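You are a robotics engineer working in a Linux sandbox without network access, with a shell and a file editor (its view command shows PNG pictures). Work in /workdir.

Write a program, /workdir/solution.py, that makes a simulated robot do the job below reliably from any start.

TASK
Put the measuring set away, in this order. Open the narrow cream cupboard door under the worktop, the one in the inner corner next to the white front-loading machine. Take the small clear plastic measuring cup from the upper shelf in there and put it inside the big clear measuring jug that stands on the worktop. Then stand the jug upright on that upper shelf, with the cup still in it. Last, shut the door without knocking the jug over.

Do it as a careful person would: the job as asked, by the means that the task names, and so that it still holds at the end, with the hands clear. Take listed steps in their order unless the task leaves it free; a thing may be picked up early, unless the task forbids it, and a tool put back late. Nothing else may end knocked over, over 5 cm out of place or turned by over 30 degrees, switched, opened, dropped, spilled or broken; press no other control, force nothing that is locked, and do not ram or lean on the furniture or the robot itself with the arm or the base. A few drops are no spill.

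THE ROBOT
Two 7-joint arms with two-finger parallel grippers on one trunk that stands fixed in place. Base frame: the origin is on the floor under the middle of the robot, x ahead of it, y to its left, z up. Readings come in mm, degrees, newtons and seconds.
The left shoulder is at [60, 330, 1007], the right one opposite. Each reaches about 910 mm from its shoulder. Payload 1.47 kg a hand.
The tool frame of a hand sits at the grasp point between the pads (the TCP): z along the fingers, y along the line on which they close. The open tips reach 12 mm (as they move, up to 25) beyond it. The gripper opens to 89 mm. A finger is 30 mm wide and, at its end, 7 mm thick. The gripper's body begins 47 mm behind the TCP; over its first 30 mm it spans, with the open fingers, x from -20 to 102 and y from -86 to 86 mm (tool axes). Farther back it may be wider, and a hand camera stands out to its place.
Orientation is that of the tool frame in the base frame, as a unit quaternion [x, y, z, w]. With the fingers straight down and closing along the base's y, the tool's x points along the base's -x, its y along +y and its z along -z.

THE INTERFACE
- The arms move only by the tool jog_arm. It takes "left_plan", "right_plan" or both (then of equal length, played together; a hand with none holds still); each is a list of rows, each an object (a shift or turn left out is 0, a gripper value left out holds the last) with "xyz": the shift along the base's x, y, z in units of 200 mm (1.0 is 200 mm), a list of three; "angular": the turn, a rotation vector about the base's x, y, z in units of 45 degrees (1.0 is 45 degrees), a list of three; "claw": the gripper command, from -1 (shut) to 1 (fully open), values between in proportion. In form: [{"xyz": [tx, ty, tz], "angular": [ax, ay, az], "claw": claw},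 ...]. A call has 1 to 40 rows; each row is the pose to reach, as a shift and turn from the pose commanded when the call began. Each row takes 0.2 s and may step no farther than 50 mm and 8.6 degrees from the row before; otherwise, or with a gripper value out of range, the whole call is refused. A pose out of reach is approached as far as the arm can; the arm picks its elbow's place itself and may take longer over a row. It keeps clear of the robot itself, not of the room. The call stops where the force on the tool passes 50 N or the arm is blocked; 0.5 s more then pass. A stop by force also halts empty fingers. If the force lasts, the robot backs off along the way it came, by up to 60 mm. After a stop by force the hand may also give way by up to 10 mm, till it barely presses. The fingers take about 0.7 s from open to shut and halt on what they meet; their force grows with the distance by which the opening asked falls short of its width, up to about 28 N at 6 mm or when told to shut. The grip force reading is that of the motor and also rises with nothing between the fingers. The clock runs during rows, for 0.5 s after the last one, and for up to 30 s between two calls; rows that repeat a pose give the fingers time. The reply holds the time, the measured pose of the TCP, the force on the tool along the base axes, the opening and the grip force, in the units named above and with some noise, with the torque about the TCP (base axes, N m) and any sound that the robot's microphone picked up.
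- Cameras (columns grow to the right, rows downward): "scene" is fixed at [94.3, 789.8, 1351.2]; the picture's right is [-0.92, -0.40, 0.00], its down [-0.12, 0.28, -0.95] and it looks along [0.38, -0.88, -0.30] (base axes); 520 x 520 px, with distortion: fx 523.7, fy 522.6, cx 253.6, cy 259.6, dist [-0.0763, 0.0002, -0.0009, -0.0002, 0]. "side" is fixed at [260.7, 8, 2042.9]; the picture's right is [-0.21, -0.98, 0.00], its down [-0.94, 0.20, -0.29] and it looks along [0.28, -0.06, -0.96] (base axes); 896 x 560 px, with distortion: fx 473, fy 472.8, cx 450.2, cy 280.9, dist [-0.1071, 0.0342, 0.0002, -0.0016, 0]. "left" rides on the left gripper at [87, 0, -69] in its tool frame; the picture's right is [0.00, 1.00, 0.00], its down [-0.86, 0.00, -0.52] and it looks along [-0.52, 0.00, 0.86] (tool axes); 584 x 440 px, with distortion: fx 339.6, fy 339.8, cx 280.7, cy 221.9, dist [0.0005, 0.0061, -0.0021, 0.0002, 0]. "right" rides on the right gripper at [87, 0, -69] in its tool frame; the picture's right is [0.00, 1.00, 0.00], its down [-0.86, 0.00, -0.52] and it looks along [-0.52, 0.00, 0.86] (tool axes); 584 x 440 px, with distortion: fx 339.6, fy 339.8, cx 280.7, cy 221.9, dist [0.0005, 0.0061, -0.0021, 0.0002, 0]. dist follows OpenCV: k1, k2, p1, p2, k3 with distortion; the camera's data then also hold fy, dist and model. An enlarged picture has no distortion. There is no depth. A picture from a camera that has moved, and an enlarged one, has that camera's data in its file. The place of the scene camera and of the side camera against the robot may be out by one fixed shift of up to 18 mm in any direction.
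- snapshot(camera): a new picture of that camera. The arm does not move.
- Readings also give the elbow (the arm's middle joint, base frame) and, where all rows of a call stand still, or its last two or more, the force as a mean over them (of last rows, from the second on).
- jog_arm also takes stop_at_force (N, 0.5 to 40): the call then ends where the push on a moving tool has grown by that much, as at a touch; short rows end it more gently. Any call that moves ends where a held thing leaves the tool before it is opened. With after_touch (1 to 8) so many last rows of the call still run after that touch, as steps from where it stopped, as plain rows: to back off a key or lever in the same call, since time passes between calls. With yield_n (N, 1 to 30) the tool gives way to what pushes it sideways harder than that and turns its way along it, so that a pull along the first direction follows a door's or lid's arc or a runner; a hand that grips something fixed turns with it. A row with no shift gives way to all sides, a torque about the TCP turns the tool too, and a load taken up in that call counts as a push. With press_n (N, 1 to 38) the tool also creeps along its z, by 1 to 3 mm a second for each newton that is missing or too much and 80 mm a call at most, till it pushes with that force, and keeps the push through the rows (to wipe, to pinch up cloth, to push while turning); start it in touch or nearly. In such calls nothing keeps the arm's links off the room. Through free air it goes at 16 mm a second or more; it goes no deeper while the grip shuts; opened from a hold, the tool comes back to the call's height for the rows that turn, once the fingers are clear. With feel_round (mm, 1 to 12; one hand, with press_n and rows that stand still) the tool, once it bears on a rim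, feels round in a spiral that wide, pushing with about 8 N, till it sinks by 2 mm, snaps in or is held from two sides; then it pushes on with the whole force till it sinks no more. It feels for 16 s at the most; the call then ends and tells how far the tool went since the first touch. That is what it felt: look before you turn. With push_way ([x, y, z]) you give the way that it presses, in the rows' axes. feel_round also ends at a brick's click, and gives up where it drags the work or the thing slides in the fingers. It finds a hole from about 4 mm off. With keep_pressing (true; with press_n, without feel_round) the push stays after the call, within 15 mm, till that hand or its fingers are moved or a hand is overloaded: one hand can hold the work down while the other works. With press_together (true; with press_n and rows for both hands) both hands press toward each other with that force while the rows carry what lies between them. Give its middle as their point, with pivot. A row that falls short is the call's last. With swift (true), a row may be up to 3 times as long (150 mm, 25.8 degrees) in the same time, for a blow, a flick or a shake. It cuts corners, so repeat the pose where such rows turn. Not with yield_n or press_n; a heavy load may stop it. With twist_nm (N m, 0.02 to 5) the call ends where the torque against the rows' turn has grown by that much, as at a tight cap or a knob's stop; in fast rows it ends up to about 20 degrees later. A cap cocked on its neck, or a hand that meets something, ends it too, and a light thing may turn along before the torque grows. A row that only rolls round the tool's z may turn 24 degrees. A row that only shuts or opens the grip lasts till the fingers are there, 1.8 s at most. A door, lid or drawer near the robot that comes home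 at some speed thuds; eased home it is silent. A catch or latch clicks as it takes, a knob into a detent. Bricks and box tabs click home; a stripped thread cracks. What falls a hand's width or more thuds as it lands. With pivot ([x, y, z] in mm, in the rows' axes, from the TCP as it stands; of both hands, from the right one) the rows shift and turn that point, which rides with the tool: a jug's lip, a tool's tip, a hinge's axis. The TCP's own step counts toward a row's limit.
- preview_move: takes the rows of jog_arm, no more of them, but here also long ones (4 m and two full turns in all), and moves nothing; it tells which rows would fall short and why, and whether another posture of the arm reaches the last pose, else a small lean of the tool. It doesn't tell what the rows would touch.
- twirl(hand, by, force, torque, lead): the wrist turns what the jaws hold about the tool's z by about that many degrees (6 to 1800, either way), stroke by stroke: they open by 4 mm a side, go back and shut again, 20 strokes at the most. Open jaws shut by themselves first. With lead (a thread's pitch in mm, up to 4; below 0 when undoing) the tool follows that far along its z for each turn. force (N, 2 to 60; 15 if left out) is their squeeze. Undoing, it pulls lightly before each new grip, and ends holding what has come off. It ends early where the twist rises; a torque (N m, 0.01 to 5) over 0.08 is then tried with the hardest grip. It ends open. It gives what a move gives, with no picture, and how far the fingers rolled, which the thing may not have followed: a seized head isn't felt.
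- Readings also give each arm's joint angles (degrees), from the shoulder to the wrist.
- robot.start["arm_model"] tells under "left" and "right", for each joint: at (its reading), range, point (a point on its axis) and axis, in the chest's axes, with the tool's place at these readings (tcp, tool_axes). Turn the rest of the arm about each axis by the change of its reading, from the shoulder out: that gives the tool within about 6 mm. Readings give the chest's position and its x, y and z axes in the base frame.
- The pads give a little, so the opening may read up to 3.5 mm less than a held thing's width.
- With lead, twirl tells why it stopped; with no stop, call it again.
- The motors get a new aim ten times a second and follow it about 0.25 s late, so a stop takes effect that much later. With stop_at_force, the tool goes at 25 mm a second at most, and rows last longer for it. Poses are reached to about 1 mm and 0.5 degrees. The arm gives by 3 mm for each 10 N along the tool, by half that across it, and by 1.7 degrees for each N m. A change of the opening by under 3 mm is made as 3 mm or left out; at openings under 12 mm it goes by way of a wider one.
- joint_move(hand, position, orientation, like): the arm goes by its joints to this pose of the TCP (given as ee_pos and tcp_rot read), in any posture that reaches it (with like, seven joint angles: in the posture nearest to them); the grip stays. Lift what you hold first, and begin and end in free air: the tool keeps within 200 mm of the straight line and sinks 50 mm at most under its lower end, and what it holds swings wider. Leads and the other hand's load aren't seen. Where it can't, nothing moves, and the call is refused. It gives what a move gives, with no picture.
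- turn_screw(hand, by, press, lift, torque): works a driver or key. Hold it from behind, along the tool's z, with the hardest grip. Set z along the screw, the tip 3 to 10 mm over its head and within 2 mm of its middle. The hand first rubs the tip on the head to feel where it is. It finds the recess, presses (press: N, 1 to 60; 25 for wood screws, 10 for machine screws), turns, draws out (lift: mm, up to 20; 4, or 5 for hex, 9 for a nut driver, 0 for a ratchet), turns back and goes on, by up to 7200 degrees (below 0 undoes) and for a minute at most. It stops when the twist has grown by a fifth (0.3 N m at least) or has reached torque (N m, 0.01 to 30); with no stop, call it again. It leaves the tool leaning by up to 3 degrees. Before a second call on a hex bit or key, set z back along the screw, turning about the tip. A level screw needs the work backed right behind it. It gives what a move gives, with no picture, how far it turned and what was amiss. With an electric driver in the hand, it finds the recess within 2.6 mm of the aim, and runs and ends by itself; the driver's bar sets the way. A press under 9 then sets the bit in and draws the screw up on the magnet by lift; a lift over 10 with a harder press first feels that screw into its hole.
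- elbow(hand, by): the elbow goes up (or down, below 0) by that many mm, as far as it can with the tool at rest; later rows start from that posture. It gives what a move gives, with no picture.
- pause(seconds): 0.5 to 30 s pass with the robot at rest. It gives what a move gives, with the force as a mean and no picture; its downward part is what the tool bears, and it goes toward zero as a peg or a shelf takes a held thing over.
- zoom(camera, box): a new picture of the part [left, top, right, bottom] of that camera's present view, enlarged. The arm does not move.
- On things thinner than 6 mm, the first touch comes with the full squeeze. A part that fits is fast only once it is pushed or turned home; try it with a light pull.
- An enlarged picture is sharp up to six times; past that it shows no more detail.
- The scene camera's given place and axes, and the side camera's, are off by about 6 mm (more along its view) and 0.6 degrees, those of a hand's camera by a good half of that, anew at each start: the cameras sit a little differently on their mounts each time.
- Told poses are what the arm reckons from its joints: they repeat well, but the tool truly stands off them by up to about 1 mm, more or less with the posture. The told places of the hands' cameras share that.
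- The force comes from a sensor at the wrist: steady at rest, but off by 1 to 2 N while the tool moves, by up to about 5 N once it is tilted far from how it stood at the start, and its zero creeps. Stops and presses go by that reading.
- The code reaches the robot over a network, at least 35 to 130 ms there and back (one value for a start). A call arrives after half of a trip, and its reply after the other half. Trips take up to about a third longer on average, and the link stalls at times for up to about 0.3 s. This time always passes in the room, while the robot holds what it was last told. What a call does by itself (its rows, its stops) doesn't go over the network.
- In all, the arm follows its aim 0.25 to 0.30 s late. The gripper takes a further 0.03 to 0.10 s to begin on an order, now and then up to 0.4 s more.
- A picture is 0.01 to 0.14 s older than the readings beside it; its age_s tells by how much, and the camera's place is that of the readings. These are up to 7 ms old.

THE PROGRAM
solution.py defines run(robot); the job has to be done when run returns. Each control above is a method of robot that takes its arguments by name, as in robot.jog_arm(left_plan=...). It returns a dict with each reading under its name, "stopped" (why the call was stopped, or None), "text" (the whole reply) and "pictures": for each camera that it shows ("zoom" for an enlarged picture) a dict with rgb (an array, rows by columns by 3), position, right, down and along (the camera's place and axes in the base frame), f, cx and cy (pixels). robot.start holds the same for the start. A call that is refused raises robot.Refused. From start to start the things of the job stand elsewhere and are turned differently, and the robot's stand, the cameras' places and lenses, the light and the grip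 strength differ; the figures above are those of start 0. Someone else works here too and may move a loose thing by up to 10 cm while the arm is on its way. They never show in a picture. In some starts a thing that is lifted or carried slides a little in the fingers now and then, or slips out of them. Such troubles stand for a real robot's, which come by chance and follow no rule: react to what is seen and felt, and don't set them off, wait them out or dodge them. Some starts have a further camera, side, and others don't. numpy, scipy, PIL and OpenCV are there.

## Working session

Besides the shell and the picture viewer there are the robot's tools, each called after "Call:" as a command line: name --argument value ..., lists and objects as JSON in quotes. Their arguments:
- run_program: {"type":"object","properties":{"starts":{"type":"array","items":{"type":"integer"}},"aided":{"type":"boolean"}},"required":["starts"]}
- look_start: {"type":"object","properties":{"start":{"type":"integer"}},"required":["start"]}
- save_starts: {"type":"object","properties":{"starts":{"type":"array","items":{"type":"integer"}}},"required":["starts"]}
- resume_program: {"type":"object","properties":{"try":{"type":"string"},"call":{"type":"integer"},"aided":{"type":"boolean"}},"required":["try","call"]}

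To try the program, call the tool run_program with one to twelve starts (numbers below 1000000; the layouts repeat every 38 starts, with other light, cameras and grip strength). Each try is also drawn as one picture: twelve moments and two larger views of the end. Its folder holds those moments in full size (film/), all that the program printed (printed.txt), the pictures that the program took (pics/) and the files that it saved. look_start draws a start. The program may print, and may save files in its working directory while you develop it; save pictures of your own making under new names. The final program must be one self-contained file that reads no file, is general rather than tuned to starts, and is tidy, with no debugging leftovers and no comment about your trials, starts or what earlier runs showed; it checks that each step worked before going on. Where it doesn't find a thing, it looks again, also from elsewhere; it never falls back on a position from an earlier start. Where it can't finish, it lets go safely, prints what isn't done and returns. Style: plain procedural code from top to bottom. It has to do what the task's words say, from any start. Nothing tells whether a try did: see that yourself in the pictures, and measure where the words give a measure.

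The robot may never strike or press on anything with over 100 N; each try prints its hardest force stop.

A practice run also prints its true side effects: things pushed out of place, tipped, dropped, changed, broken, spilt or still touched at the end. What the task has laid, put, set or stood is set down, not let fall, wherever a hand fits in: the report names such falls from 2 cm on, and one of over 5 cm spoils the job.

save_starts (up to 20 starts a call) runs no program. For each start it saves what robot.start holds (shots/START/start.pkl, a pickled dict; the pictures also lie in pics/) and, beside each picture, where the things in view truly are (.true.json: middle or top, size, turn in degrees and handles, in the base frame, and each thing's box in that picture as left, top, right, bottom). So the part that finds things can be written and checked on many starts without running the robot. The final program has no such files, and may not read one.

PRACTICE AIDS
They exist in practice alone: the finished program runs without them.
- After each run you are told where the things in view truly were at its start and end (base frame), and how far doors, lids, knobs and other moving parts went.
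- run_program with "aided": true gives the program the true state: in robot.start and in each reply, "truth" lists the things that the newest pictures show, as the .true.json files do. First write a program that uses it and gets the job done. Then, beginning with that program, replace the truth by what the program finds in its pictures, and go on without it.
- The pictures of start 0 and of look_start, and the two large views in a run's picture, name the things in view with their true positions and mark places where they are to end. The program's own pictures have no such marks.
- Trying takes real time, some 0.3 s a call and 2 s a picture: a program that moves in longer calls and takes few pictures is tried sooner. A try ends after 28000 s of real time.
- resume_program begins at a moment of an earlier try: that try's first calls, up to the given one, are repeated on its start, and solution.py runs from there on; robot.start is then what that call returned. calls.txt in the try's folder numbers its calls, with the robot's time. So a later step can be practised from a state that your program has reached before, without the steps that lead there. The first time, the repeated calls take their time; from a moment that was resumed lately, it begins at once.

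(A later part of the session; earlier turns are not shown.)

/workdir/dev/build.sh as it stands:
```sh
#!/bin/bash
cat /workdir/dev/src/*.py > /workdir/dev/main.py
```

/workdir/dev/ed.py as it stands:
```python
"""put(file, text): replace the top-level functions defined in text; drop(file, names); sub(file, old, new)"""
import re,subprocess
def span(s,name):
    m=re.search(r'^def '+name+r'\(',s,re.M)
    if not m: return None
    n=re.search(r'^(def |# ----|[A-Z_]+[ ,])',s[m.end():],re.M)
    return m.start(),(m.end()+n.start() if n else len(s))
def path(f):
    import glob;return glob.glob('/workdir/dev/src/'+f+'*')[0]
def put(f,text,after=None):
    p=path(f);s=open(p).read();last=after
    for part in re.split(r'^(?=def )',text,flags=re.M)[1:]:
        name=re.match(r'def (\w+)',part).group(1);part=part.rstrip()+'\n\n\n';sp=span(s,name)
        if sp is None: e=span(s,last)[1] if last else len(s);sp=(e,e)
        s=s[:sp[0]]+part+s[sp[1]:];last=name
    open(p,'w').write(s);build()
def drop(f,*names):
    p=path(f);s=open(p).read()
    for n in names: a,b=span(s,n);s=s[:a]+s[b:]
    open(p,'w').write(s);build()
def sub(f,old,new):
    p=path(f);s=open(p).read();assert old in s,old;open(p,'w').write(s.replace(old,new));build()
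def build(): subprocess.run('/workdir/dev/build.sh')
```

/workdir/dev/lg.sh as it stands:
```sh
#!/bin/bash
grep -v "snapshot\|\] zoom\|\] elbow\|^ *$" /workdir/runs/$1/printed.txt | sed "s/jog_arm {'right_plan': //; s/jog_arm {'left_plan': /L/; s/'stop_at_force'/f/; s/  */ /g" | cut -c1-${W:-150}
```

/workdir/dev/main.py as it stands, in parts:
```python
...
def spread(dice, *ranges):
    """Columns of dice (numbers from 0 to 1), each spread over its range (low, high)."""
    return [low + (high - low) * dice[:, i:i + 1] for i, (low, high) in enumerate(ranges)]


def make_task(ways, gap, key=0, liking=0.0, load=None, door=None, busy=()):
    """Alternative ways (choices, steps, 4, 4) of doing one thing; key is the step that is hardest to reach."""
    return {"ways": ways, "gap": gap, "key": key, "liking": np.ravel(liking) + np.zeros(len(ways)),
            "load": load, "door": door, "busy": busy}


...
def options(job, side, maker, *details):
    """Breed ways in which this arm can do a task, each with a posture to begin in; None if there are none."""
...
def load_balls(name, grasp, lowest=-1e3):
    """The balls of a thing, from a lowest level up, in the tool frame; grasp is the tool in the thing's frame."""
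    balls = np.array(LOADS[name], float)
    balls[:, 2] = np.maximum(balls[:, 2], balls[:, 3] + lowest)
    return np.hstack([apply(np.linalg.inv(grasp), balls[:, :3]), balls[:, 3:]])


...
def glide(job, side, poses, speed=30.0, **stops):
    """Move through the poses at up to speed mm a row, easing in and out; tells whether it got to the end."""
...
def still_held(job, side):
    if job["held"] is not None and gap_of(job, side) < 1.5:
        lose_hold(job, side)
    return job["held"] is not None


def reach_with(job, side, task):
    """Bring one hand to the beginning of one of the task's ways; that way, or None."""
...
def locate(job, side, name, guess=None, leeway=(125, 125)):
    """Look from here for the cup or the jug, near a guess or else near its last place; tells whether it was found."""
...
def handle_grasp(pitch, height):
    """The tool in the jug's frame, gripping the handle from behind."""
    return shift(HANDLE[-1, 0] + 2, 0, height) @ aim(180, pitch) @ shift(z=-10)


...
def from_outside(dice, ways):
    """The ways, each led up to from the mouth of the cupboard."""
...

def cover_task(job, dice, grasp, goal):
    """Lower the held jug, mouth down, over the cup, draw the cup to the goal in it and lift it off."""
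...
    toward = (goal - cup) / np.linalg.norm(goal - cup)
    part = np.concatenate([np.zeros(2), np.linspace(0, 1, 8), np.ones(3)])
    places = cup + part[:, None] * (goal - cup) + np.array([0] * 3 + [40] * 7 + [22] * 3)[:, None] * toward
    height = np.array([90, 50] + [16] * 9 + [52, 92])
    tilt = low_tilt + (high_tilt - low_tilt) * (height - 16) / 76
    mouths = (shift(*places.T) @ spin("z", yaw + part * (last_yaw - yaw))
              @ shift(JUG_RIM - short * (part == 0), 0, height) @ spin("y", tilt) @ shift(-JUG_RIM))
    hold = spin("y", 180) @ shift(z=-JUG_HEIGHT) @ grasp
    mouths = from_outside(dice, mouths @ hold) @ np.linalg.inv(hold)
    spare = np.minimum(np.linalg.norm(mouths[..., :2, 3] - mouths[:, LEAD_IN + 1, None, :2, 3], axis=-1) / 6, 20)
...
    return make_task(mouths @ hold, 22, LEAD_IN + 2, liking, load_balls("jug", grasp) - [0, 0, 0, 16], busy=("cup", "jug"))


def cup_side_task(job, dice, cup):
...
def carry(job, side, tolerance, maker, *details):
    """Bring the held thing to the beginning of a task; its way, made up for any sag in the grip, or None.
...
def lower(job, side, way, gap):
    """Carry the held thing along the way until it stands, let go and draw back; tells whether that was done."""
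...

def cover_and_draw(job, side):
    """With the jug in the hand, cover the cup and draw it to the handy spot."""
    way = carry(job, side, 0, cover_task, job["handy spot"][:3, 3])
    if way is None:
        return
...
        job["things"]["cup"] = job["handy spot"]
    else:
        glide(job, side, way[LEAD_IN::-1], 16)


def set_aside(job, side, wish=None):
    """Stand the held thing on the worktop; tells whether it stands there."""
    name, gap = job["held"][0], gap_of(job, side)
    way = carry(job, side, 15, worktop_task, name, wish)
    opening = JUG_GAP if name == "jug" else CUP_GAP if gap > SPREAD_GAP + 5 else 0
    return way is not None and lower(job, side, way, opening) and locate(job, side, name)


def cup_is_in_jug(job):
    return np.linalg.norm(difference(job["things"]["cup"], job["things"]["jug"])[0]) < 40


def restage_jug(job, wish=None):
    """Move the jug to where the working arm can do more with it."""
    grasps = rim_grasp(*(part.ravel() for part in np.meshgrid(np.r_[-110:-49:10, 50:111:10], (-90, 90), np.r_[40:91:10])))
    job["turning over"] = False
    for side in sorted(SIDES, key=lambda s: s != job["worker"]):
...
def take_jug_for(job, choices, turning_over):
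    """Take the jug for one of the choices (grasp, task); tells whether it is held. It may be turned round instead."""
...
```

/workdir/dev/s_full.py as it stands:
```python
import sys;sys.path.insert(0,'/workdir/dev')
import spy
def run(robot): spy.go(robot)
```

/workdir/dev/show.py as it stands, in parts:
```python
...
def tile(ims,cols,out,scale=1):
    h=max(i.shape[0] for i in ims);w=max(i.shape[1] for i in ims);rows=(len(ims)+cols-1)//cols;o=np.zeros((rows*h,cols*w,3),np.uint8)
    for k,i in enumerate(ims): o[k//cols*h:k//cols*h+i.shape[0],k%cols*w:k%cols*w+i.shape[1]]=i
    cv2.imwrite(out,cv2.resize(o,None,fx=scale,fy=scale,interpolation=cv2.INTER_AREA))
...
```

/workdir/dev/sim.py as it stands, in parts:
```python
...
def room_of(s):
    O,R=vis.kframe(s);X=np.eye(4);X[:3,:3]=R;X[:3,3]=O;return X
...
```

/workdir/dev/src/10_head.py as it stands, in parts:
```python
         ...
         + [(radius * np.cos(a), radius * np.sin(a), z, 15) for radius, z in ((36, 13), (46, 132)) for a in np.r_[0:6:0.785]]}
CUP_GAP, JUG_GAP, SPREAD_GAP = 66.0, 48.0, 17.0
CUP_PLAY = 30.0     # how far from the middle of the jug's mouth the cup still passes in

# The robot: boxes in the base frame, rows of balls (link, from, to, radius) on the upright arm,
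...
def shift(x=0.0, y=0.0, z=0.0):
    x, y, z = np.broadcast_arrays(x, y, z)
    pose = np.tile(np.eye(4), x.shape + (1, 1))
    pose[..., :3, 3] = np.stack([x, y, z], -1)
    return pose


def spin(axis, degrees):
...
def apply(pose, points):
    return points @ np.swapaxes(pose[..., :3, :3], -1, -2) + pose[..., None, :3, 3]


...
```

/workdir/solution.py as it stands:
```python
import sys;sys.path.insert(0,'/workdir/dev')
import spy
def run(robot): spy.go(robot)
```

```bash
cd /workdir/dev; python - <<'E'
from ed import *
put('60','''
def cover_task(job, dice, grasp, goal):
    """Lower the held jug, mouth down, over the cup, draw the cup to the goal in it and lift it off."""
    yaw, last_yaw, high_tilt, low_tilt, short = spread(dice, (-30, 50), (-30, 55), (-25, 20), (-5, 25), (0, 1))
    cup, walls = job["things"]["cup"][:3, 3], WALLS + [JUG_RIM + 2, -JUG_RIM - 2]
    short = short * np.sqrt(max(CUP_PLAY ** 2 - (cup[1] - cup[1].clip(*walls)) ** 2, 0))
    toward = (goal - cup) / np.linalg.norm(goal - cup)
    part = np.concatenate([np.zeros(2), np.linspace(0, 1, 8), np.ones(3)])
    places = cup + part[:, None] * (goal - cup) + np.array([0] * 3 + [40] * 7 + [22] * 3)[:, None] * toward
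    height = np.array([90, 50] + [16] * 9 + [52, 92])
    tilt = low_tilt + (high_tilt - low_tilt) * (height - 16) / 76
    mouths = (shift(*places.T) @ spin("z", yaw + part * (last_yaw - yaw))
              @ shift(JUG_RIM - short * (part == 0), 0, height) @ spin("y", tilt) @ shift(-JUG_RIM))
    hold = spin("y", 180) @ shift(z=-JUG_HEIGHT) @ grasp
    mouths = from_outside(dice, mouths @ hold) @ np.linalg.inv(hold)
    spare = np.minimum(np.linalg.norm(mouths[..., :2, 3] - mouths[:, LEAD_IN + 1, None, :2, 3], axis=-1) / 6, 20)
    mouths[..., 1, 3] = mouths[..., 1, 3].clip(walls[0] + spare, walls[1] - spare)
    liking = -(np.abs(last_yaw - yaw) + 2 * np.abs(high_tilt - 5) + np.abs(low_tilt - 8)) / 10 - short ** 2 / 25
    return make_task(mouths @ hold, 22, LEAD_IN + 2, liking, load_balls("jug", grasp) - [0, 0, 0, 16], busy=("cup", "jug"))
''')
sub('10','CUP_GAP, JUG_GAP, SPREAD_GAP = 66.0, 48.0, 17.0\n','CUP_GAP, JUG_GAP, SPREAD_GAP = 66.0, 48.0, 17.0\nCUP_PLAY = 30.0     # how far from the middle of the jug\'s mouth the cup still passes in\n')
put('70','''
def cover_and_draw(job, side):
    """With the jug in the hand, cover the cup and draw it to the handy spot."""
    way = carry(job, side, 0, cover_task, job["handy spot"][:3, 3])
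    if way is None:
        return
    job["sure"]["cup"] = False
    if glide(job, side, way[:LEAD_IN + 1], 16) and glide(job, side, way[LEAD_IN + 1:LEAD_IN + 3], stop_at_force=2.5):
        glide(job, side, way[LEAD_IN + 3:], 8)
        job["things"]["cup"] = job["handy spot"]
    else:
        glide(job, side, way[LEAD_IN::-1], 16)

def draw_cup_near(job):
    """Borrow the jug to draw the cup to where the fingers get round it, and put the jug back."""
    side, choices, cup = job["worker"], [], job["things"]["cup"][:3, 3]
    if reach_with(job, side, options(job, side, look_task, cup + [0, 0, 40], (230, 420), (-20, 30), (25, 60))) is not None:
        if not locate(job, side, "cup"):
            return True
    for grasp in handle_grasp(np.array([10, -6]), np.array([65, 55])):
        task = options(job, side, cover_task, grasp, job["handy spot"][:3, 3])
        choices += [(grasp, task)] if task else []
    if choices and take_jug_for(job, choices, True):
        cover_and_draw(job, side)
        if still_held(job, side):
            set_aside(job, side)
    job["turning over"] = False
    return bool(choices)
''')
E
cp s_full.py ../solution.py
```

```text
(no output)
```

Call:
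run_program --starts '[3,6,7,8,10,11,12,13,15,17,26,37]' --aided true

```text
start 3: the program ran to its end; ended at 406 s after 173 calls; force stops 0; side effects: none; picture: runs/028_start3/film.png
truly, at the start (base frame, mm): corner cupboard door middle [604.0, -190.0, 530.0], turned to 0.0 degrees (shut 0.0, open 72.0); measuring jug middle [755.0, -468.0, 1008.0], turned -127.0 degrees
truly, at the end (base frame, mm): corner cupboard door middle [604.0, -190.0, 530.0], turned to -0.0 degrees (shut 0.0, open 72.0); egg water measure middle [794.0, -257.0, 575.0], turned -62.0 degrees; measuring jug middle [757.0, -261.0, 605.0], turned 141.0 degrees
truly, parts that move: corner cupboard door turns from 0 (shut) to 72 (open) degrees: 0 at the start, 0 to 69.6 on the way, -0 at the end; tumble dryer start button slides from 0 (shut) to 2 (open) mm: -0 at the start, -0 to -0 on the way, -0 at the end; tumble dryer power button slides from 0 (shut) to 2 (open) mm: -0 at the start, -0 to -0 on the way, -0 at the end; tumble dryer programme dial turns from 0 (shut) to 300 (open) degrees: -0 at the start, -0 to -0 on the way, -0 at the end; tumble dryer door turns from 0 (shut) to 100 (open) degrees: 0 at the start, 0 to 0 on the way, 0 at the end

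start 6: the program ran to its end; ended at 450 s after 188 calls; force stops 0; side effects: none; picture: runs/028_start6/film.png
truly, at the start (base frame, mm): corner cupboard door middle [675.0, -190.0, 530.0], turned to 0.0 degrees (shut 0.0, open 72.0); measuring jug middle [742.0, -182.0, 1008.0], turned -167.0 degrees
truly, at the end (base frame, mm): corner cupboard door middle [675.0, -190.0, 530.0], turned to -0.0 degrees (shut 0.0, open 72.0); egg water measure middle [800.0, -326.0, 575.0], turned -141.0 degrees; measuring jug middle [787.0, -311.0, 605.0], turned 135.0 degrees
truly, parts that move: corner cupboard door turns from 0 (shut) to 72 (open) degrees: 0 at the start, 0 to 69.3 on the way, -0 at the end; tumble dryer start button slides from 0 (shut) to 2 (open) mm: -0 at the start, -0 to -0 on the way, -0 at the end; tumble dryer power button slides from 0 (shut) to 2 (open) mm: -0 at the start, -0 to -0 on the way, -0 at the end; tumble dryer programme dial turns from 0 (shut) to 300 (open) degrees: -0 at the start, -0 to -0 on the way, -0 at the end; dishwasher door turns from 0 (shut) to 88 (open) degrees: -0 at the start, -0 to -0 on the way, -0 at the end; tumble dryer door turns from 0 (shut) to 100 (open) degrees: 0 at the start, 0 to 0 on the way, 0 at the end; washing machine start button slides from 0 (shut) to 2 (open) mm: -0 at the start, -0 to -0 on the way, -0 at the end

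start 7: the program ran to its end; ended at 564 s after 243 calls; force stops 0; side effects: none; picture: runs/028_start7/film.png
truly, at the start (base frame, mm): corner cupboard door middle [604.0, -190.0, 530.0], turned to 0.0 degrees (shut 0.0, open 72.0); measuring jug middle [778.0, -97.0, 1008.0], turned 123.0 degrees
truly, at the end (base frame, mm): corner cupboard door middle [604.0, -190.0, 530.0], turned to -0.0 degrees (shut 0.0, open 72.0); egg water measure middle [720.0, -309.0, 575.0], turned -168.0 degrees; measuring jug middle [708.0, -298.0, 605.0], turned 134.0 degrees; top corner cupboard shelf top [823.0, -408.0, 533.0], turned -135.0 degrees
truly, parts that move: corner cupboard door turns from 0 (shut) to 72 (open) degrees: 0 at the start, 0 to 69.8 on the way, -0 at the end; tumble dryer programme dial turns from 0 (shut) to 300 (open) degrees: -0 at the start, -0 to -0 on the way, -0 at the end; tumble dryer power button slides from 0 (shut) to 2 (open) mm: -0 at the start, -0 to -0 on the way, -0 at the end; tumble dryer start button slides from 0 (shut) to 2 (open) mm: -0 at the start, -0 to -0 on the way, -0 at the end; dishwasher door turns from 0 (shut) to 88 (open) degrees: -0 at the start, -0 to -0 on the way, -0 at the end; tumble dryer door turns from 0 (shut) to 100 (open) degrees: 0 at the start, 0 to 0 on the way, 0 at the end

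start 8: the program ran to its end; ended at 460 s after 200 calls; force stops 0; side effects: none; picture: runs/028_start8/film.png
truly, at the start (base frame, mm): corner cupboard door middle [604.0, -120.0, 530.0], turned to 0.0 degrees (shut 0.0, open 72.0); measuring jug middle [710.0, -168.0, 1008.0], turned 178.0 degrees; potted thyme middle [577.0, -450.0, 1046.0], turned -135.0 degrees
truly, at the end (base frame, mm): corner cupboard door middle [604.0, -120.0, 530.0], turned to -0.0 degrees (shut 0.0, open 72.0); egg water measure middle [694.0, -257.0, 575.0], turned 148.0 degrees; measuring jug middle [683.0, -246.0, 605.0], turned 130.0 degrees; top corner cupboard shelf top [823.0, -337.0, 533.0], turned -135.0 degrees
truly, parts that move: corner cupboard door turns from 0 (shut) to 72 (open) degrees: 0 at the start, 0 to 70.3 on the way, -0 at the end; tumble dryer start button slides from 0 (shut) to 2 (open) mm: -0 at the start, -0 to -0 on the way, -0 at the end; tumble dryer power button slides from 0 (shut) to 2 (open) mm: -0 at the start, -0 to -0 on the way, -0 at the end; tumble dryer programme dial turns from 0 (shut) to 300 (open) degrees: -0 at the start, -0 to -0 on the way, -0 at the end; tumble dryer door turns from 0 (shut) to 100 (open) degrees: 0 at the start, 0 to 0 on the way, 0 at the end; dishwasher door turns from 0 (shut) to 88 (open) degrees: -0 at the start, -0 to -0 on the way, -0 at the end

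start 10: the program ran to its end; ended at 507 s after 206 calls; force stops 0; side effects: none; picture: runs/028_start10/film.png
truly, at the start (base frame, mm): corner cupboard door middle [604.0, -120.0, 530.0], turned to 0.0 degrees (shut 0.0, open 72.0); measuring jug middle [853.0, -32.0, 1008.0], turned 23.0 degrees
truly, at the end (base frame, mm): corner cupboard door middle [604.0, -120.0, 530.0], turned to -0.0 degrees (shut 0.0, open 72.0); egg water measure middle [687.0, -267.0, 575.0], turned -23.0 degrees; measuring jug middle [674.0, -256.0, 605.0], turned 143.0 degrees; top corner cupboard shelf top [823.0, -337.0, 533.0], turned -135.0 degrees
truly, parts that move: corner cupboard door turns from 0 (shut) to 72 (open) degrees: 0 at the start, 0 to 69.9 on the way, -0 at the end; tumble dryer start button slides from 0 (shut) to 2 (open) mm: -0 at the start, -0 to -0 on the way, -0 at the end; tumble dryer power button slides from 0 (shut) to 2 (open) mm: -0 at the start, -0 to -0 on the way, -0 at the end; tumble dryer programme dial turns from 0 (shut) to 300 (open) degrees: -0 at the start, -0 to -0 on the way, -0 at the end; washing machine start button slides from 0 (shut) to 2 (open) mm: -0 at the start, -0 to -0 on the way, -0 at the end; tumble dryer door turns from 0 (shut) to 100 (open) degrees: 0 at the start, 0 to 0 on the way, 0 at the end; kettle switch turns from 0 (shut) to 14 (open) degrees: 0 at the start, 0 to 0 on the way, 0 at the end; dishwasher door turns from 0 (shut) to 88 (open) degrees: -0 at the start, -0 to -0 on the way, -0 at the end

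start 11: the program ran to its end; ended at 584 s after 236 calls; force stops 0; side effects: none; picture: runs/028_start11/film.png
truly, at the start (base frame, mm): corner cupboard door middle [604.0, -190.0, 530.0], turned to 0.0 degrees (shut 0.0, open 72.0); measuring jug middle [638.0, -189.0, 1008.0], turned 39.0 degrees
truly, at the end (base frame, mm): corner cupboard door middle [604.0, -190.0, 530.0], turned to -0.0 degrees (shut 0.0, open 72.0); egg water measure middle [776.0, -327.0, 575.0], turned 142.0 degrees; measuring jug middle [763.0, -317.0, 605.0], turned 143.0 degrees; top corner cupboard shelf top [823.0, -408.0, 533.0], turned -135.0 degrees
truly, parts that move: corner cupboard door turns from 0 (shut) to 72 (open) degrees: 0 at the start, 0 to 71 on the way, -0 at the end; tumble dryer programme dial turns from 0 (shut) to 300 (open) degrees: -0 at the start, -0 to -0 on the way, -0 at the end; tumble dryer power button slides from 0 (shut) to 2 (open) mm: -0 at the start, -0 to -0 on the way, -0 at the end; tumble dryer start button slides from 0 (shut) to 2 (open) mm: -0 at the start, -0 to -0 on the way, -0 at the end; washing machine start button slides from 0 (shut) to 2 (open) mm: -0 at the start, -0 to -0 on the way, -0 at the end; tumble dryer door turns from 0 (shut) to 100 (open) degrees: 0 at the start, 0 to 0 on the way, 0 at the end; dishwasher door turns from 0 (shut) to 88 (open) degrees: -0 at the start, -0 to -0 on the way, -0 at the end

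start 12: the program ran to its end; ended at 572 s after 237 calls; force stops 0; side effects: none; picture: runs/028_start12/film.png
truly, at the start (base frame, mm): corner cupboard door middle [675.0, -49.0, 530.0], turned to 0.0 degrees (shut 0.0, open 72.0); measuring jug middle [578.0, -236.0, 1008.0], turned 87.0 degrees
truly, at the end (base frame, mm): corner cupboard door middle [675.0, -49.0, 530.0], turned to -0.0 degrees (shut 0.0, open 72.0); egg water measure middle [802.0, -174.0, 575.0], turned -155.0 degrees; measuring jug middle [787.0, -166.0, 605.0], turned 150.0 degrees; top corner cupboard shelf top [893.0, -267.0, 533.0], turned -135.0 degrees
truly, parts that move: corner cupboard door turns from 0 (shut) to 72 (open) degrees: 0 at the start, 0 to 70.7 on the way, -0 at the end; tumble dryer programme dial turns from 0 (shut) to 300 (open) degrees: -0 at the start, -0 to -0 on the way, -0 at the end; tumble dryer power button slides from 0 (shut) to 2 (open) mm: -0 at the start, -0 to -0 on the way, -0 at the end; tumble dryer start button slides from 0 (shut) to 2 (open) mm: -0 at the start, -0 to -0 on the way, -0 at the end; tumble dryer door turns from 0 (shut) to 100 (open) degrees: 0 at the start, 0 to 0 on the way, 0 at the end; dishwasher door turns from 0 (shut) to 88 (open) degrees: -0 at the start, -0 to -0 on the way, -0 at the end

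start 13: the program ran to its end; ended at 592 s after 252 calls; force stops 0; side effects: none; picture: runs/028_start13/film.png
truly, at the start (base frame, mm): corner cupboard door middle [612.0, 343.0, 530.0], turned to 0.0 degrees (shut 0.0, open 72.0); measuring jug middle [662.0, 270.0, 1008.0], turned -62.0 degrees
truly, at the end (base frame, mm): corner cupboard door middle [612.0, 343.0, 530.0], turned to -0.0 degrees (shut 0.0, open 72.0); egg water measure middle [760.0, 341.0, 575.0], turned 65.0 degrees; measuring jug middle [739.0, 334.0, 605.0], turned -164.0 degrees; top corner cupboard shelf top [921.0, 343.0, 533.0], turned -90.0 degrees
truly, parts that move: corner cupboard door turns from 0 (shut) to 72 (open) degrees: 0 at the start, 0 to 69.6 on the way, -0 at the end; tumble dryer power button slides from 0 (shut) to 2 (open) mm: -0 at the start, -0 to -0 on the way, -0 at the end; tumble dryer start button slides from 0 (shut) to 2 (open) mm: -0 at the start, -0 to -0 on the way, -0 at the end; tumble dryer programme dial turns from 0 (shut) to 300 (open) degrees: -0 at the start, -0 to -0 on the way, -0 at the end; tumble dryer door turns from 0 (shut) to 100 (open) degrees: 0 at the start, 0 to 0 on the way, 0 at the end; dishwasher door turns from 0 (shut) to 88 (open) degrees: -0 at the start, -0 to -0 on the way, -0 at the end

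start 15: the program ran to its end; ended at 455 s after 199 calls; force stops 0; side effects: none; picture: runs/028_start15/film.png
truly, at the start (base frame, mm): corner cupboard door middle [604.0, -120.0, 530.0], turned to 0.0 degrees (shut 0.0, open 72.0); measuring jug middle [654.0, -150.0, 1008.0], turned 162.0 degrees
truly, at the end (base frame, mm): corner cupboard door middle [604.0, -120.0, 530.0], turned to -0.0 degrees (shut 0.0, open 72.0); egg water measure middle [750.0, -278.0, 575.0], turned -123.0 degrees; measuring jug middle [731.0, -263.0, 605.0], turned 143.0 degrees; top corner cupboard shelf top [823.0, -337.0, 533.0], turned -135.0 degrees
truly, parts that move: corner cupboard door turns from 0 (shut) to 72 (open) degrees: 0 at the start, 0 to 69.9 on the way, -0 at the end; tumble dryer start button slides from 0 (shut) to 2 (open) mm: -0 at the start, -0 to -0 on the way, -0 at the end; tumble dryer power button slides from 0 (shut) to 2 (open) mm: -0 at the start, -0 to -0 on the way, -0 at the end; tumble dryer programme dial turns from 0 (shut) to 300 (open) degrees: -0 at the start, -0 to -0 on the way, -0 at the end; tumble dryer door turns from 0 (shut) to 100 (open) degrees: 0 at the start, 0 to 0 on the way, 0 at the end; dishwasher door turns from 0 (shut) to 88 (open) degrees: -0 at the start, -0 to -0 on the way, -0 at the end

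start 17: the program ran to its end; ended at 522 s after 213 calls; force stops 0; side effects: none; picture: runs/028_start17/film.png
truly, at the start (base frame, mm): corner cupboard door middle [604.0, -120.0, 530.0], turned to 0.0 degrees (shut 0.0, open 72.0); measuring jug middle [807.0, -357.0, 1008.0], turned 139.0 degrees
truly, at the end (base frame, mm): corner cupboard door middle [604.0, -120.0, 530.0], turned to -0.0 degrees (shut 0.0, open 72.0); egg water measure middle [751.0, -229.0, 575.0], turned 36.0 degrees; measuring jug middle [738.0, -219.0, 605.0], turned 155.0 degrees
truly, parts that move: corner cupboard door turns from 0 (shut) to 72 (open) degrees: 0 at the start, 0 to 70.1 on the way, -0 at the end; tumble dryer start button slides from 0 (shut) to 2 (open) mm: -0 at the start, -0 to -0 on the way, -0 at the end; tumble dryer power button slides from 0 (shut) to 2 (open) mm: -0 at the start, -0 to -0 on the way, -0 at the end; tumble dryer programme dial turns from 0 (shut) to 300 (open) degrees: -0 at the start, -0 to -0 on the way, -0 at the end; tumble dryer door turns from 0 (shut) to 100 (open) degrees: 0 at the start, 0 to 0 on the way, 0 at the end; dishwasher door turns from 0 (shut) to 88 (open) degrees: -0 at the start, -0 to -0 on the way, -0 at the end

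start 26: the program ran to its end; ended at 423 s after 174 calls; force stops 0; side effects: none; picture: runs/028_start26/film.png
truly, at the start (base frame, mm): corner cupboard door middle [512.0, 343.0, 530.0], turned to 0.0 degrees (shut 0.0, open 72.0); measuring jug middle [670.0, 536.0, 1008.0], turned 170.0 degrees
truly, at the end (base frame, mm): corner cupboard door middle [512.0, 343.0, 530.0], turned to -0.0 degrees (shut 0.0, open 72.0); egg water measure middle [671.0, 371.0, 575.0], turned 130.0 degrees; measuring jug middle [655.0, 357.0, 605.0], turned -155.0 degrees; top corner cupboard shelf top [821.0, 343.0, 533.0], turned -90.0 degrees
truly, parts that move: corner cupboard door turns from 0 (shut) to 72 (open) degrees: 0 at the start, 0 to 60.1 on the way, -0 at the end; tumble dryer power button slides from 0 (shut) to 2 (open) mm: -0 at the start, -0 to -0 on the way, -0 at the end; tumble dryer start button slides from 0 (shut) to 2 (open) mm: -0 at the start, -0 to -0 on the way, -0 at the end; tumble dryer programme dial turns from 0 (shut) to 300 (open) degrees: -0 at the start, -0 to -0 on the way, -0 at the end; dishwasher door turns from 0 (shut) to 88 (open) degrees: -0 at the start, -0 to -0 on the way, -0 at the end; tumble dryer door turns from 0 (shut) to 100 (open) degrees: 0 at the start, 0 to 0 on the way, 0 at the end; kettle switch turns from 0 (shut) to 14 (open) degrees: 0 at the start, 0 to 0 on the way, 0 at the end

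start 37: the program ran to its end; ended at 360 s after 153 calls; force stops 0; side effects: none; picture: runs/028_start37/film.png
truly, at the start (base frame, mm): corner cupboard door middle [604.0, -120.0, 530.0], turned to 0.0 degrees (shut 0.0, open 72.0); measuring jug middle [678.0, -332.0, 1008.0], turned -9.0 degrees
truly, at the end (base frame, mm): corner cupboard door middle [604.0, -120.0, 530.0], turned to -0.0 degrees (shut 0.0, open 72.0); egg water measure middle [753.0, -219.0, 575.0], turned 93.0 degrees; measuring jug middle [731.0, -226.0, 605.0], turned 168.0 degrees; top corner cupboard shelf top [823.0, -337.0, 533.0], turned -135.0 degrees
truly, parts that move: corner cupboard door turns from 0 (shut) to 72 (open) degrees: 0 at the start, 0 to 70.7 on the way, -0 at the end; tumble dryer power button slides from 0 (shut) to 2 (open) mm: -0 at the start, -0 to -0 on the way, -0 at the end; tumble dryer programme dial turns from 0 (shut) to 300 (open) degrees: -0 at the start, -0 to -0 on the way, -0 at the end; tumble dryer start button slides from 0 (shut) to 2 (open) mm: -0 at the start, -0 to -0 on the way, -0 at the end; tumble dryer door turns from 0 (shut) to 100 (open) degrees: 0 at the start, 0 to 0 on the way, 0 at the end; dishwasher door turns from 0 (shut) to 88 (open) degrees: -0 at the start, -0 to -0 on the way, -0 at the end
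```

```bash
cd /workdir; cat > dev/digest.py <<'E'
"""digest.py RUNPREFIX: step sequence and anomalies of spy logs"""
import sys,glob,re,numpy as np
AB={'search':'S','restage_jug':'RJ','pick':'p','set_aside':'a','cover_and_draw':'COV','lower_cup_into_jug':'NEST','shelve_jug':'SHELF','shut_door':'SHUT','open_door':'OPEN','lose_hold':'LOST','let_go':'LETGO'}
def nums(s): return np.array(re.findall(r'-?\d+\.?\d*',s),float)
for pre in sys.argv[1:]:
  for d in sorted(glob.glob(f'/workdir/runs/{pre}*'),key=lambda d:int(d.split('start')[1])):
    L=open(d+'/printed.txt').read().split('\n');seq=[];odd=[]
    for l in L:
        w=l.split()
        if l.startswith('>>') and w[1] in AB: seq.append(AB[w[1]]+(w[3][0] if w[1]=='pick' else w[2][0] if w[1]=='search' else ''))
        if l.startswith('<<') and w[-1]=='False': seq.append('!'+w[1])
        m=re.match(r'\s+FIT\[(\d+)\] (\w+) (\w*) ?\[(.*?)\] yaw (\S+) tilt (\S+) q (\S+) share (\S+)(?: \| true \[(.*?)\] z (\S+) (?:yaw (\S+))? ?tilt (\S+))?',l)
        if m:
            n,who,name,p,yaw,tilt,q,sh,tp,tz,tyaw,tt=m.groups();q=float(q)
            if who=='fit_standing' and tp:
                e=nums(p)[:2]-nums(tp);thr=.4 if name=='jug' else .26 if nums(p)[2]<800 else .48
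                dy=(float(yaw)-float(tyaw)+180)%360-180 if tyaw else 0
                if np.linalg.norm(e)>10 or q*min(float(sh)/.7,1)**.5<thr*1.15 or abs(dy)>5 or float(tt)>3: odd.append(f'[{n}]{name}@{nums(p)[2]:.0f} e{np.round(e).astype(int)} dy{dy:.0f} q{q} s{sh} tt{tt}')
            if who=='fit_held' and q<(.46 if name=='jug' else .72): odd.append(f'[{n}]held {name} q{q}')
            if who=='refine_room' and (q<.8 or abs(nums(p)[1])>6): odd.append(f'refine {nums(p)[1]} q{q}')
            if who=='fit_room' and q<1: odd.append(f'room q{q}')
        if 'in hand moved' in l and 'error' in l:
            v=nums(l)
            if np.linalg.norm(v[6:9])>7 or np.linalg.norm(v[9:12])>4 or np.linalg.norm(v[3:6])>8: odd.append(f'sag {v[4]} err {v[6:]}')
        if 'route' in l and 'None' in l: odd.append('noroute')
        if 'sound' in l.lower() or 'CRASH' in l or 'Not done' in l or ('STOP' in l and 'as was asked' not in l): odd.append(l.strip()[:8]+'..'+l.strip()[-110:])
        if l.startswith('END'): seq.append(l[4:])
    print(d.split('/')[-1],' '.join(seq))
    if odd: print('     ',' | '.join(odd))
E
python dev/digest.py 028
```

```text
028_start3 Sj OPEN Sc pc a RJ pj a NEST pc SHELF RJ pj a pj SHUT real 1091 clock 406.4
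      [6]jug@936 e[13  6] dy0 q0.62 s1.00 tt0 | [7]jug@936 e[12  5] dy0 q0.68 s1.00 tt0 | [66]cup@936 e[3 1] dy0 q0.55 s1.00 tt0
028_start6 Sj OPEN Sc pj COV a Sc pc a NEST pc SHELF pj SHUT real 1243 clock 450.1
      sag -1.9 err [-8.3  1.3 -3.7 -0.  -3.2 -0.7]
028_start7 Sj OPEN Sc RJ pj a pj COV a Sc pc a NEST pc SHELF pj SHUT real 1626 clock 563.8
      sag 6.0 err [-1.9 -4.4 17.  -0.5 -6.3  3.1]
028_start8 Sj OPEN Sc pj COV a Sc pc a NEST pc SHELF pj SHUT real 1278 clock 460.4
028_start10 Sj OPEN Sc RJ pj a pj COV a Sc pc a NEST pc SHELF pj SHUT real 1411 clock 506.8
      [129] jo..] gap 44.5 STOP stopped in row 7 (right hand): the arm was blocked; the commanded pose is now the measured one | [130] jo..] gap 44.5 STOP stopped in row 3 (right hand): the arm was blocked; the commanded pose is now the measured one
028_start11 Sj OPEN Sc RJ pj a pj COV a Sc pc a NEST pc SHELF pj SHUT real 1667 clock 583.8
      sag -10.6 err [-14.    2.1   7.6  -0.4   2.   -1.7] | [102] jo..w 19 (right hand): the arm was blocked (hand on something outside); the commanded pose is now the measured one
028_start12 Sj OPEN Sc RJ pj !pick Sj RJ pj a pj COV a Sc pc a NEST pc SHELF pj SHUT real 1445 clock 572.0
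028_start13 Sj OPEN Sc RJ pj a pj COV a Sc pc a NEST pc SHELF pj SHUT real 1514 clock 592.1
      sag 3.2 err [-4.   1.4  5.2 -0.   5.  -0.5] | sag -8.3 err [-2.9  3.1 -0.3 -0.3  1.5 -2. ]
028_start15 Sj OPEN Sc Sc pj COV a Sc pc a NEST pc SHELF pj SHUT real 1239 clock 455.1
      refine -9.4 q0.69 | [36]cup@533 e[43 96] dy0 q0.19 s1.00 tt0 | [37]cup@533 e[59 59] dy0 q0.11 s0.94 tt0 | [105] jo..] gap 44.5 STOP stopped in row 5 (right hand): the arm was blocked; the commanded pose is now the measured one | [106] jo..] gap 44.5 STOP stopped in row 4 (right hand): the arm was blocked; the commanded pose is now the measured one | sag -9.2 err [ 1.4  0.7  2.5 -0.2  1.  -0.9]
028_start17 Sj OPEN Sc pj COV a Sc pj COV a Sc pc a NEST pc SHELF pj SHUT real 1435 clock 522.0
      refine 0.7 q0.75 | sag 4.8 err [-12.4   0.4   3.9   0.    3.8  -0.2]
028_start26 Sj OPEN Sc pc a RJ pj a NEST pc SHELF pj SHUT real 1133 clock 423.1
      [46]cup@533 e[-1 -1] dy0 q0.29 s1.00 tt0 | [51] jog..2] gap 45.2 STOP stopped in row 7 (left hand): the arm was blocked; the commanded pose is now the measured one | [52] jog..4] gap 45.2 STOP stopped in row 3 (left hand): the arm was blocked; the commanded pose is now the measured one | [69]cup@936 e[ 0 -2] dy0 q0.55 s1.00 tt0 | noroute | noroute
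028_start37 Sj OPEN Sc pc a NEST pc SHELF RJ pj a pj SHUT real 893 clock 360.4
```

```bash
cd /workdir; f(){ W=${4:-190} dev/lg.sh 028_start$1 | grep -B${3:-6} -A4 "^ \[$2\]"; echo; }; f 10 129; f 15 105; f 26 51; f 11 102 14; grep -n "^129\|^130" runs/028_start10/calls.txt | cut -c1-600
```

```text
 [123] 8} t 323.6 p [ 112.9 -204.2 644.4] F [ 0.2 0.5 -0.3] gap 65.9 
 FIT[124] fit_standing cup [ 173.8 -223.1 533. ] yaw 0 tilt 0 q 0.30 share 1.00 | true [ 172.7 -220.9] z 533.0 tilt 0
 FIT[125] fit_standing cup [ 173.1 -223. 533. ] yaw 0 tilt 0 q 0.40 share 1.00 | true [ 172.7 -220.9] z 533.0 tilt 0
 [126] 2} t 325.7 p [ 109.3 -202.4 644.2] F [-0. 0.4 -0.1] gap 65.9 
 [127] 6, f: 4} t 329.8 p [ 170.1 -222.5 589.1] F [ 0.1 0.5 -0.3] gap 65.9 
 [128] 1} t 331.4 p [ 170.1 -222.7 589.2] F [ 0.1 0.6 -0.4] gap 44.5 
 [129] 7} t 333.4 p [ 169.9 -221.5 646.6] F [ 0.1 0.5 -0.7] gap 44.5 STOP stopped in row 7 (right hand): the arm was blocked; the commanded pose is now the measured one 
 [130] 13} t 334.6 p [ 167.7 -222.8 648. ] F [ 0.4 0.4 -0.5] gap 44.5 STOP stopped in row 3 (right hand): the arm was blocked; the commanded pose is now the measured one 
<< pick True
>> set_aside right
 options right worktop_task (1073, 30) 0.6

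 [99] 10} t 249.0 p [ 91.1 -216.2 627.9] F [-0.3 0.1 0.7] gap 66.0 
 FIT[100] fit_standing cup [ 172.6 -227.4 533. ] yaw 0 tilt 0 q 0.34 share 1.00 | true [ 173.7 -227.1] z 533.0 tilt 0
 FIT[101] fit_standing cup [ 172.3 -227.5 533. ] yaw 0 tilt 0 q 0.40 share 1.00 | true [ 173.7 -227.1] z 533.0 tilt 0
 [102] 2} t 251.2 p [ 96. -213.9 629.3] F [-0.4 -0. 0.5] gap 66.0 
 [103] 6, f: 4} t 255.2 p [ 169.5 -226.9 587.6] F [-0.1 0.1 0.7] gap 66.0 
 [104] 1} t 256.9 p [ 169.5 -227. 587.8] F [-0.1 0.1 0.8] gap 44.5 
 [105] 5} t 258.6 p [ 167.2 -228.9 626.1] F [-0.2 0.1 0.3] gap 44.5 STOP stopped in row 5 (right hand): the arm was blocked; the commanded pose is now the measured one 
 [106] 16} t 259.8 p [ 162. -230.9 626.6] F [-0.1 0.1 0.4] gap 44.5 STOP stopped in row 4 (right hand): the arm was blocked; the commanded pose is now the measured one 
<< pick True
>> set_aside right
 options right worktop_task (1284, 30) 0.8

 [45] L9} t 130.6 p [ 116.1 -134.3 645.3] F [ 1.1 -1.1 -3.7] gap 65.5 
 FIT[46] fit_standing cup [161.4 -87.2 533. ] yaw 0 tilt 0 q 0.29 share 1.00 | true [162. -86.2] z 533.0 tilt 0
 FIT[47] fit_standing cup [162.7 -86.2 533. ] yaw 0 tilt 0 q 0.34 share 1.00 | true [162. -86.2] z 533.0 tilt 0
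 [48] L1} t 132.7 p [ 114.8 -131.9 645.4] F [ 0.8 -1.3 -4. ] gap 65.5 
 [49] L6, f: 4} t 136.8 p [161.2 -87.5 589. ] F [ 1.2 -1.4 -3.9] gap 65.5 
 [50] L1} t 138.6 p [161.2 -87.7 589.3] F [ 1.1 -1.5 -4. ] gap 45.2 
 [51] L7} t 140.7 p [159.8 -88.2 645.6] F [ 1.1 -1. -4.2] gap 45.2 STOP stopped in row 7 (left hand): the arm was blocked; the commanded pose is now the measured one 
 [52] L14} t 141.8 p [156.8 -88.5 646.6] F [ 0.8 -1. -4.4] gap 45.2 STOP stopped in row 3 (left hand): the arm was blocked; the commanded pose is now the measured one 
<< pick True
>> set_aside left
 options left worktop_task (459, 30) 0.3

<< cover_and_draw None
>> set_aside right
 options right worktop_task (366, 30) 0.4
 [92] 4} t 243.7 p [ 35.2 -187.7 766.8] F [ 0. 0.6 -2.1] gap 21.6 
 route right 366 ([39, 40, 31, 58, 51], 1534) 2.4
 [93] 10} t 249.5 p [-145.6 -217.6 746.8] F [-0.3 0.1 -1.9] gap 21.6 
 [94] 8} t 251.8 p [-190.7 -264.7 724. ] F [-0.4 0.6 -2. ] gap 21.6 
 [95] 31} t 258.8 p [-259.5 -270.8 895.4] F [-0.4 0.6 -2. ] gap 21.6 
 [96] 11} t 262.5 p [-242.8 -167.9 1094. ] F [ 0. 0.7 -1.9] gap 21.6 
 [98] 11} t 267.1 p [ -37.3 -232.1 1068.4] F [ 0.3 1. -1.8] gap 21.6 
 FIT[100] fit_held jug [ 43.7 -278.2 998. ] yaw 150 tilt 11 q 0.48 share 0.81 | true [ 46.8 -276.9] z 983.0 yaw 152 tilt 11
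 in hand moved [ 0.2 1.9 -12.7] [ -0.1 -10.6 -1.4] error [-14. 2.1 7.6] [-0.4 2. -1.7]
>> lower right 48.0
 [101] 5} t 270.9 p [ -46.6 -228.1 1062.6] F [ 0.3 1.1 -1.6] gap 21.6 
 [102] 20, f: 7} t 275.2 p [ -49.1 -222.4 995.1] F [0.1 1.1 0.1] gap 21.6 STOP stopped in row 19 (right hand): the arm was blocked (hand on something outside); the commanded pose is now the 
 [103] 1} t 276.5 p [ -48.5 -223.4 994.6] F [ 0.4 1.1 -0.1] gap 47.5 
 [104] 6} t 278.4 p [ -47.2 -227.7 1061.9] F [ 0.2 1.1 -0.2] gap 47.5 
<< lower True
 FIT[105] fit_standing jug [ 44.3 -267.9 936. ] yaw 159 tilt 0 q 0.52 share 0.59 | true [ 36.2 -262.9] z 936.0 yaw 158 tilt 0

129:129 333.4 s jog_arm
130:130 334.6 s jog_arm
```

```bash
cd /workdir; W=170 dev/lg.sh 028_start17 | grep -v "options\|route" | awk '/>> draw_cup_near/{c++} c>=1' | grep "FIT\|in hand\|STOP\|f: 2.5\|cover" | head -30
```

```text
 FIT[30] fit_standing cup [ 220.4 -317.2 533. ] yaw 0 tilt 0 q 0.43 share 1.00 | true [ 220.7 -315. ] z 533.0 tilt 0
 FIT[31] fit_standing cup [ 219.6 -315.6 533. ] yaw 0 tilt 0 q 0.43 share 1.00 | true [ 220.7 -315. ] z 533.0 tilt 0
 FIT[39] fit_standing jug [ 332.6 -205.9 936. ] yaw -176 tilt 0 q 0.65 share 1.00 | true [ 331.2 -205.8] z 936.0 yaw -176 tilt 0
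>> cover_and_draw right
 FIT[55] fit_held jug [ 21. -239.2 801.8] yaw -171 tilt 172 q 0.77 share 0.67 | true [ 13.8 -240.1] z 643.0 yaw -171 tilt 170
 in hand moved [ 6.2 0.9 -2.8] [ 0.1 -1.1 -0.5] error [ 4.1 -0.5 -3.4] [-0. -1.2 0.1]
 [57] 5, f: 2.5} t 162.1 p [ 156.5 -273.7 690.7] F [ 0.9 1.1 -1.1] gap 21.6 STOP stopped in row 5 (right hand): the force on the tool changed by as much as was asked; the
<< cover_and_draw None
 FIT[63] fit_held jug [ 64.1 -297.1 1013.1] yaw 172 tilt 0 q 0.58 share 0.71 | true [ 61.6 -299. ] z 1012.0 yaw 171 tilt 2
 in hand moved [-5.7 -1.3 1.9] [-0.1 -0. 0.7] error [-1.3 -2.3 -2. ] [-0. -1.5 1.5]
 [65] 20, f: 7} t 190.6 p [ -46.9 -281.1 1000.8] F [ 1.3 0.3 -0.3] gap 21.6 STOP stopped in row 18 (right hand): the force on the tool changed by as much as was asked; th
 FIT[68] fit_standing jug [ 60.8 -298.2 936. ] yaw 170 tilt 0 q 0.78 share 0.91 | true [ 60.2 -297.8] z 936.0 yaw 170 tilt 0
 FIT[73] fit_standing cup [ 217.7 -311. 533. ] yaw 0 tilt 0 q 0.34 share 1.00 | true [ 220.7 -315. ] z 533.0 tilt 0
 FIT[74] fit_standing cup [ 216.9 -316.4 533. ] yaw 0 tilt 0 q 0.41 share 1.00 | true [ 220.7 -315. ] z 533.0 tilt 0
 FIT[78] fit_standing cup [ 218.4 -312.7 533. ] yaw 0 tilt 0 q 0.34 share 1.00 | true [ 220.7 -315. ] z 533.0 tilt 0
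 FIT[79] fit_standing cup [ 217. -317. 533.] yaw 0 tilt 0 q 0.47 share 1.00 | true [ 220.7 -315. ] z 533.0 tilt 0
 FIT[88] fit_standing jug [ 61. -299.2 936. ] yaw 170 tilt 0 q 0.65 share 1.00 | true [ 60.2 -297.8] z 936.0 yaw 170 tilt 0
>> cover_and_draw right
 FIT[105] fit_held jug [ -13.2 -162.2 795.7] yaw -166 tilt 176 q 0.78 share 0.66 | true [ -15.2 -162.9] z 642.0 yaw -167 tilt 174
 in hand moved [ 7.1 -1.6 -2.7] [-0.2 -1.2 0.9] error [ 4.5 0.6 -2.1] [ 0.1 -1. -0.6]
 [107] 5, f: 2.5} t 281.9 p [ 152.2 -278.3 674. ] F [ 0.8 0.7 -1. ] gap 21.6 
<< cover_and_draw None
 FIT[117] fit_held jug [ 148.9 -388.6 1017.5] yaw 153 tilt 5 q 0.57 share 0.70 | true [ 137.9 -382.7] z 1011.0 yaw 153 tilt 1
 in hand moved [-16.4 0.9 6.8] [ 0.1 4.8 -0.4] error [-12.4 0.4 3.9] [ 0. 3.8 -0.2]
 [119] 20, f: 7} t 317.7 p [ 36.4 -332.2 1002.3] F [ 0.8 0.4 -0.8] gap 21.6 STOP stopped in row 18 (right hand): the force on the tool changed by as much as was asked; th
 FIT[122] fit_standing jug [ 128.8 -380.3 936. ] yaw 153 tilt 0 q 0.69 share 0.93 | true [ 128.6 -379.4] z 936.0 yaw 153 tilt 0
 FIT[127] fit_standing cup [ 172.2 -228.7 533. ] yaw 0 tilt 0 q 0.37 share 1.00 | true [ 174.8 -224.9] z 533.0 tilt 0
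 FIT[128] fit_standing cup [ 172.7 -226.4 533. ] yaw 0 tilt 0 q 0.46 share 1.00 | true [ 174.8 -224.9] z 533.0 tilt 0
 FIT[133] fit_standing cup [ 174.4 -227.8 533. ] yaw 0 tilt 0 q 0.35 share 1.00 | true [ 174.8 -224.9] z 533.0 tilt 0
 FIT[134] fit_standing cup [ 174.6 -225.5 533. ] yaw 0 tilt 0 q 0.46 share 1.00 | true [ 174.8 -224.9] z 533.0 tilt 0
```

```bash
cd /workdir/dev; cat > rerr.py <<'E'
import sys,glob,pickle,numpy as np,sim,main as M,re
np.set_printoptions(precision=1,suppress=True)
for pre in sys.argv[1:]:
  for d in sorted(glob.glob(f'/workdir/runs/{pre}*'),key=lambda d:int(d.split('start')[1])):
    s=int(d.split('start')[1])%38;T=np.linalg.inv(sim.room_of(s));P=np.array([[0,-369,850.],[300,-351,533]])
    f=glob.glob(d+'/w*_refine_room.pkl')
    if not f: continue
    v=pickle.load(open(f[0],'rb'));print(d[-11:],'before',(M.apply(T@v['room'],P)-P)[:,:2].ravel(),'refine',v['fit'][0][1,3].round(1),'q',round(v['fit'][1],2))
E
python rerr.py 026 028; python - <<'E'
import glob,cv2,show
ims=[]
for r in ('026_start22','028_start15','028_start17','028_start3'):
    f=glob.glob(f'/workdir/runs/{r}/w*_refine_room.pkl')[0];n=f.split('/w')[-1][:3];ims.append(cv2.imread(f'/workdir/runs/{r}/f{n}.jpg'))
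ims+=[cv2.imread(f'/workdir/runs/028_start15/f{n:03d}.jpg') for n in (36,37)]
show.tile(ims,3,'m1.png',.9)
E
```

```text
/026_start4 before [ 0.7 -1.1  0.7 -1.2] refine -0.2 q 1.15
/026_start5 before [-0.1 -0.3 -0.1 -0.1] refine -2.8 q 1.04
026_start21 before [-0.5  0.4 -0.5  0.6] refine -0.2 q 1.38
026_start22 before [0.  3.5 0.  3.1] refine -5.8 q 0.46
/028_start3 before [1.9 3.6 1.9 3.9] refine -3.6 q 0.9
/028_start6 before [ 2.4 -0.8  2.5 -1.9] refine -0.4 q 1.0
/028_start7 before [2.1 2.5 2.1 2.8] refine -3.9 q 1.04
/028_start8 before [0.6 2.9 0.6 3. ] refine -5.8 q 1.03
028_start10 before [0.4 2.5 0.5 0.8] refine -2.6 q 0.91
028_start11 before [-1.3  1.7 -1.4  2.4] refine -2.8 q 0.92
028_start12 before [-1.7  1.  -1.7  0.7] refine 1.0 q 1.02
028_start13 before [0.9 1.8 0.9 1.2] refine -1.2 q 1.04
028_start15 before [2.5 2.9 2.6 1.7] refine -9.4 q 0.69
028_start17 before [ 0.9  0.7  1.  -1.6] refine 0.7 q 0.75
028_start26 before [-1.3  1.9 -1.1 -0.6] refine -1.4 q 1.1
028_start37 before [0.5 5.6 0.5 6.2] refine -5.3 q 1.0
```

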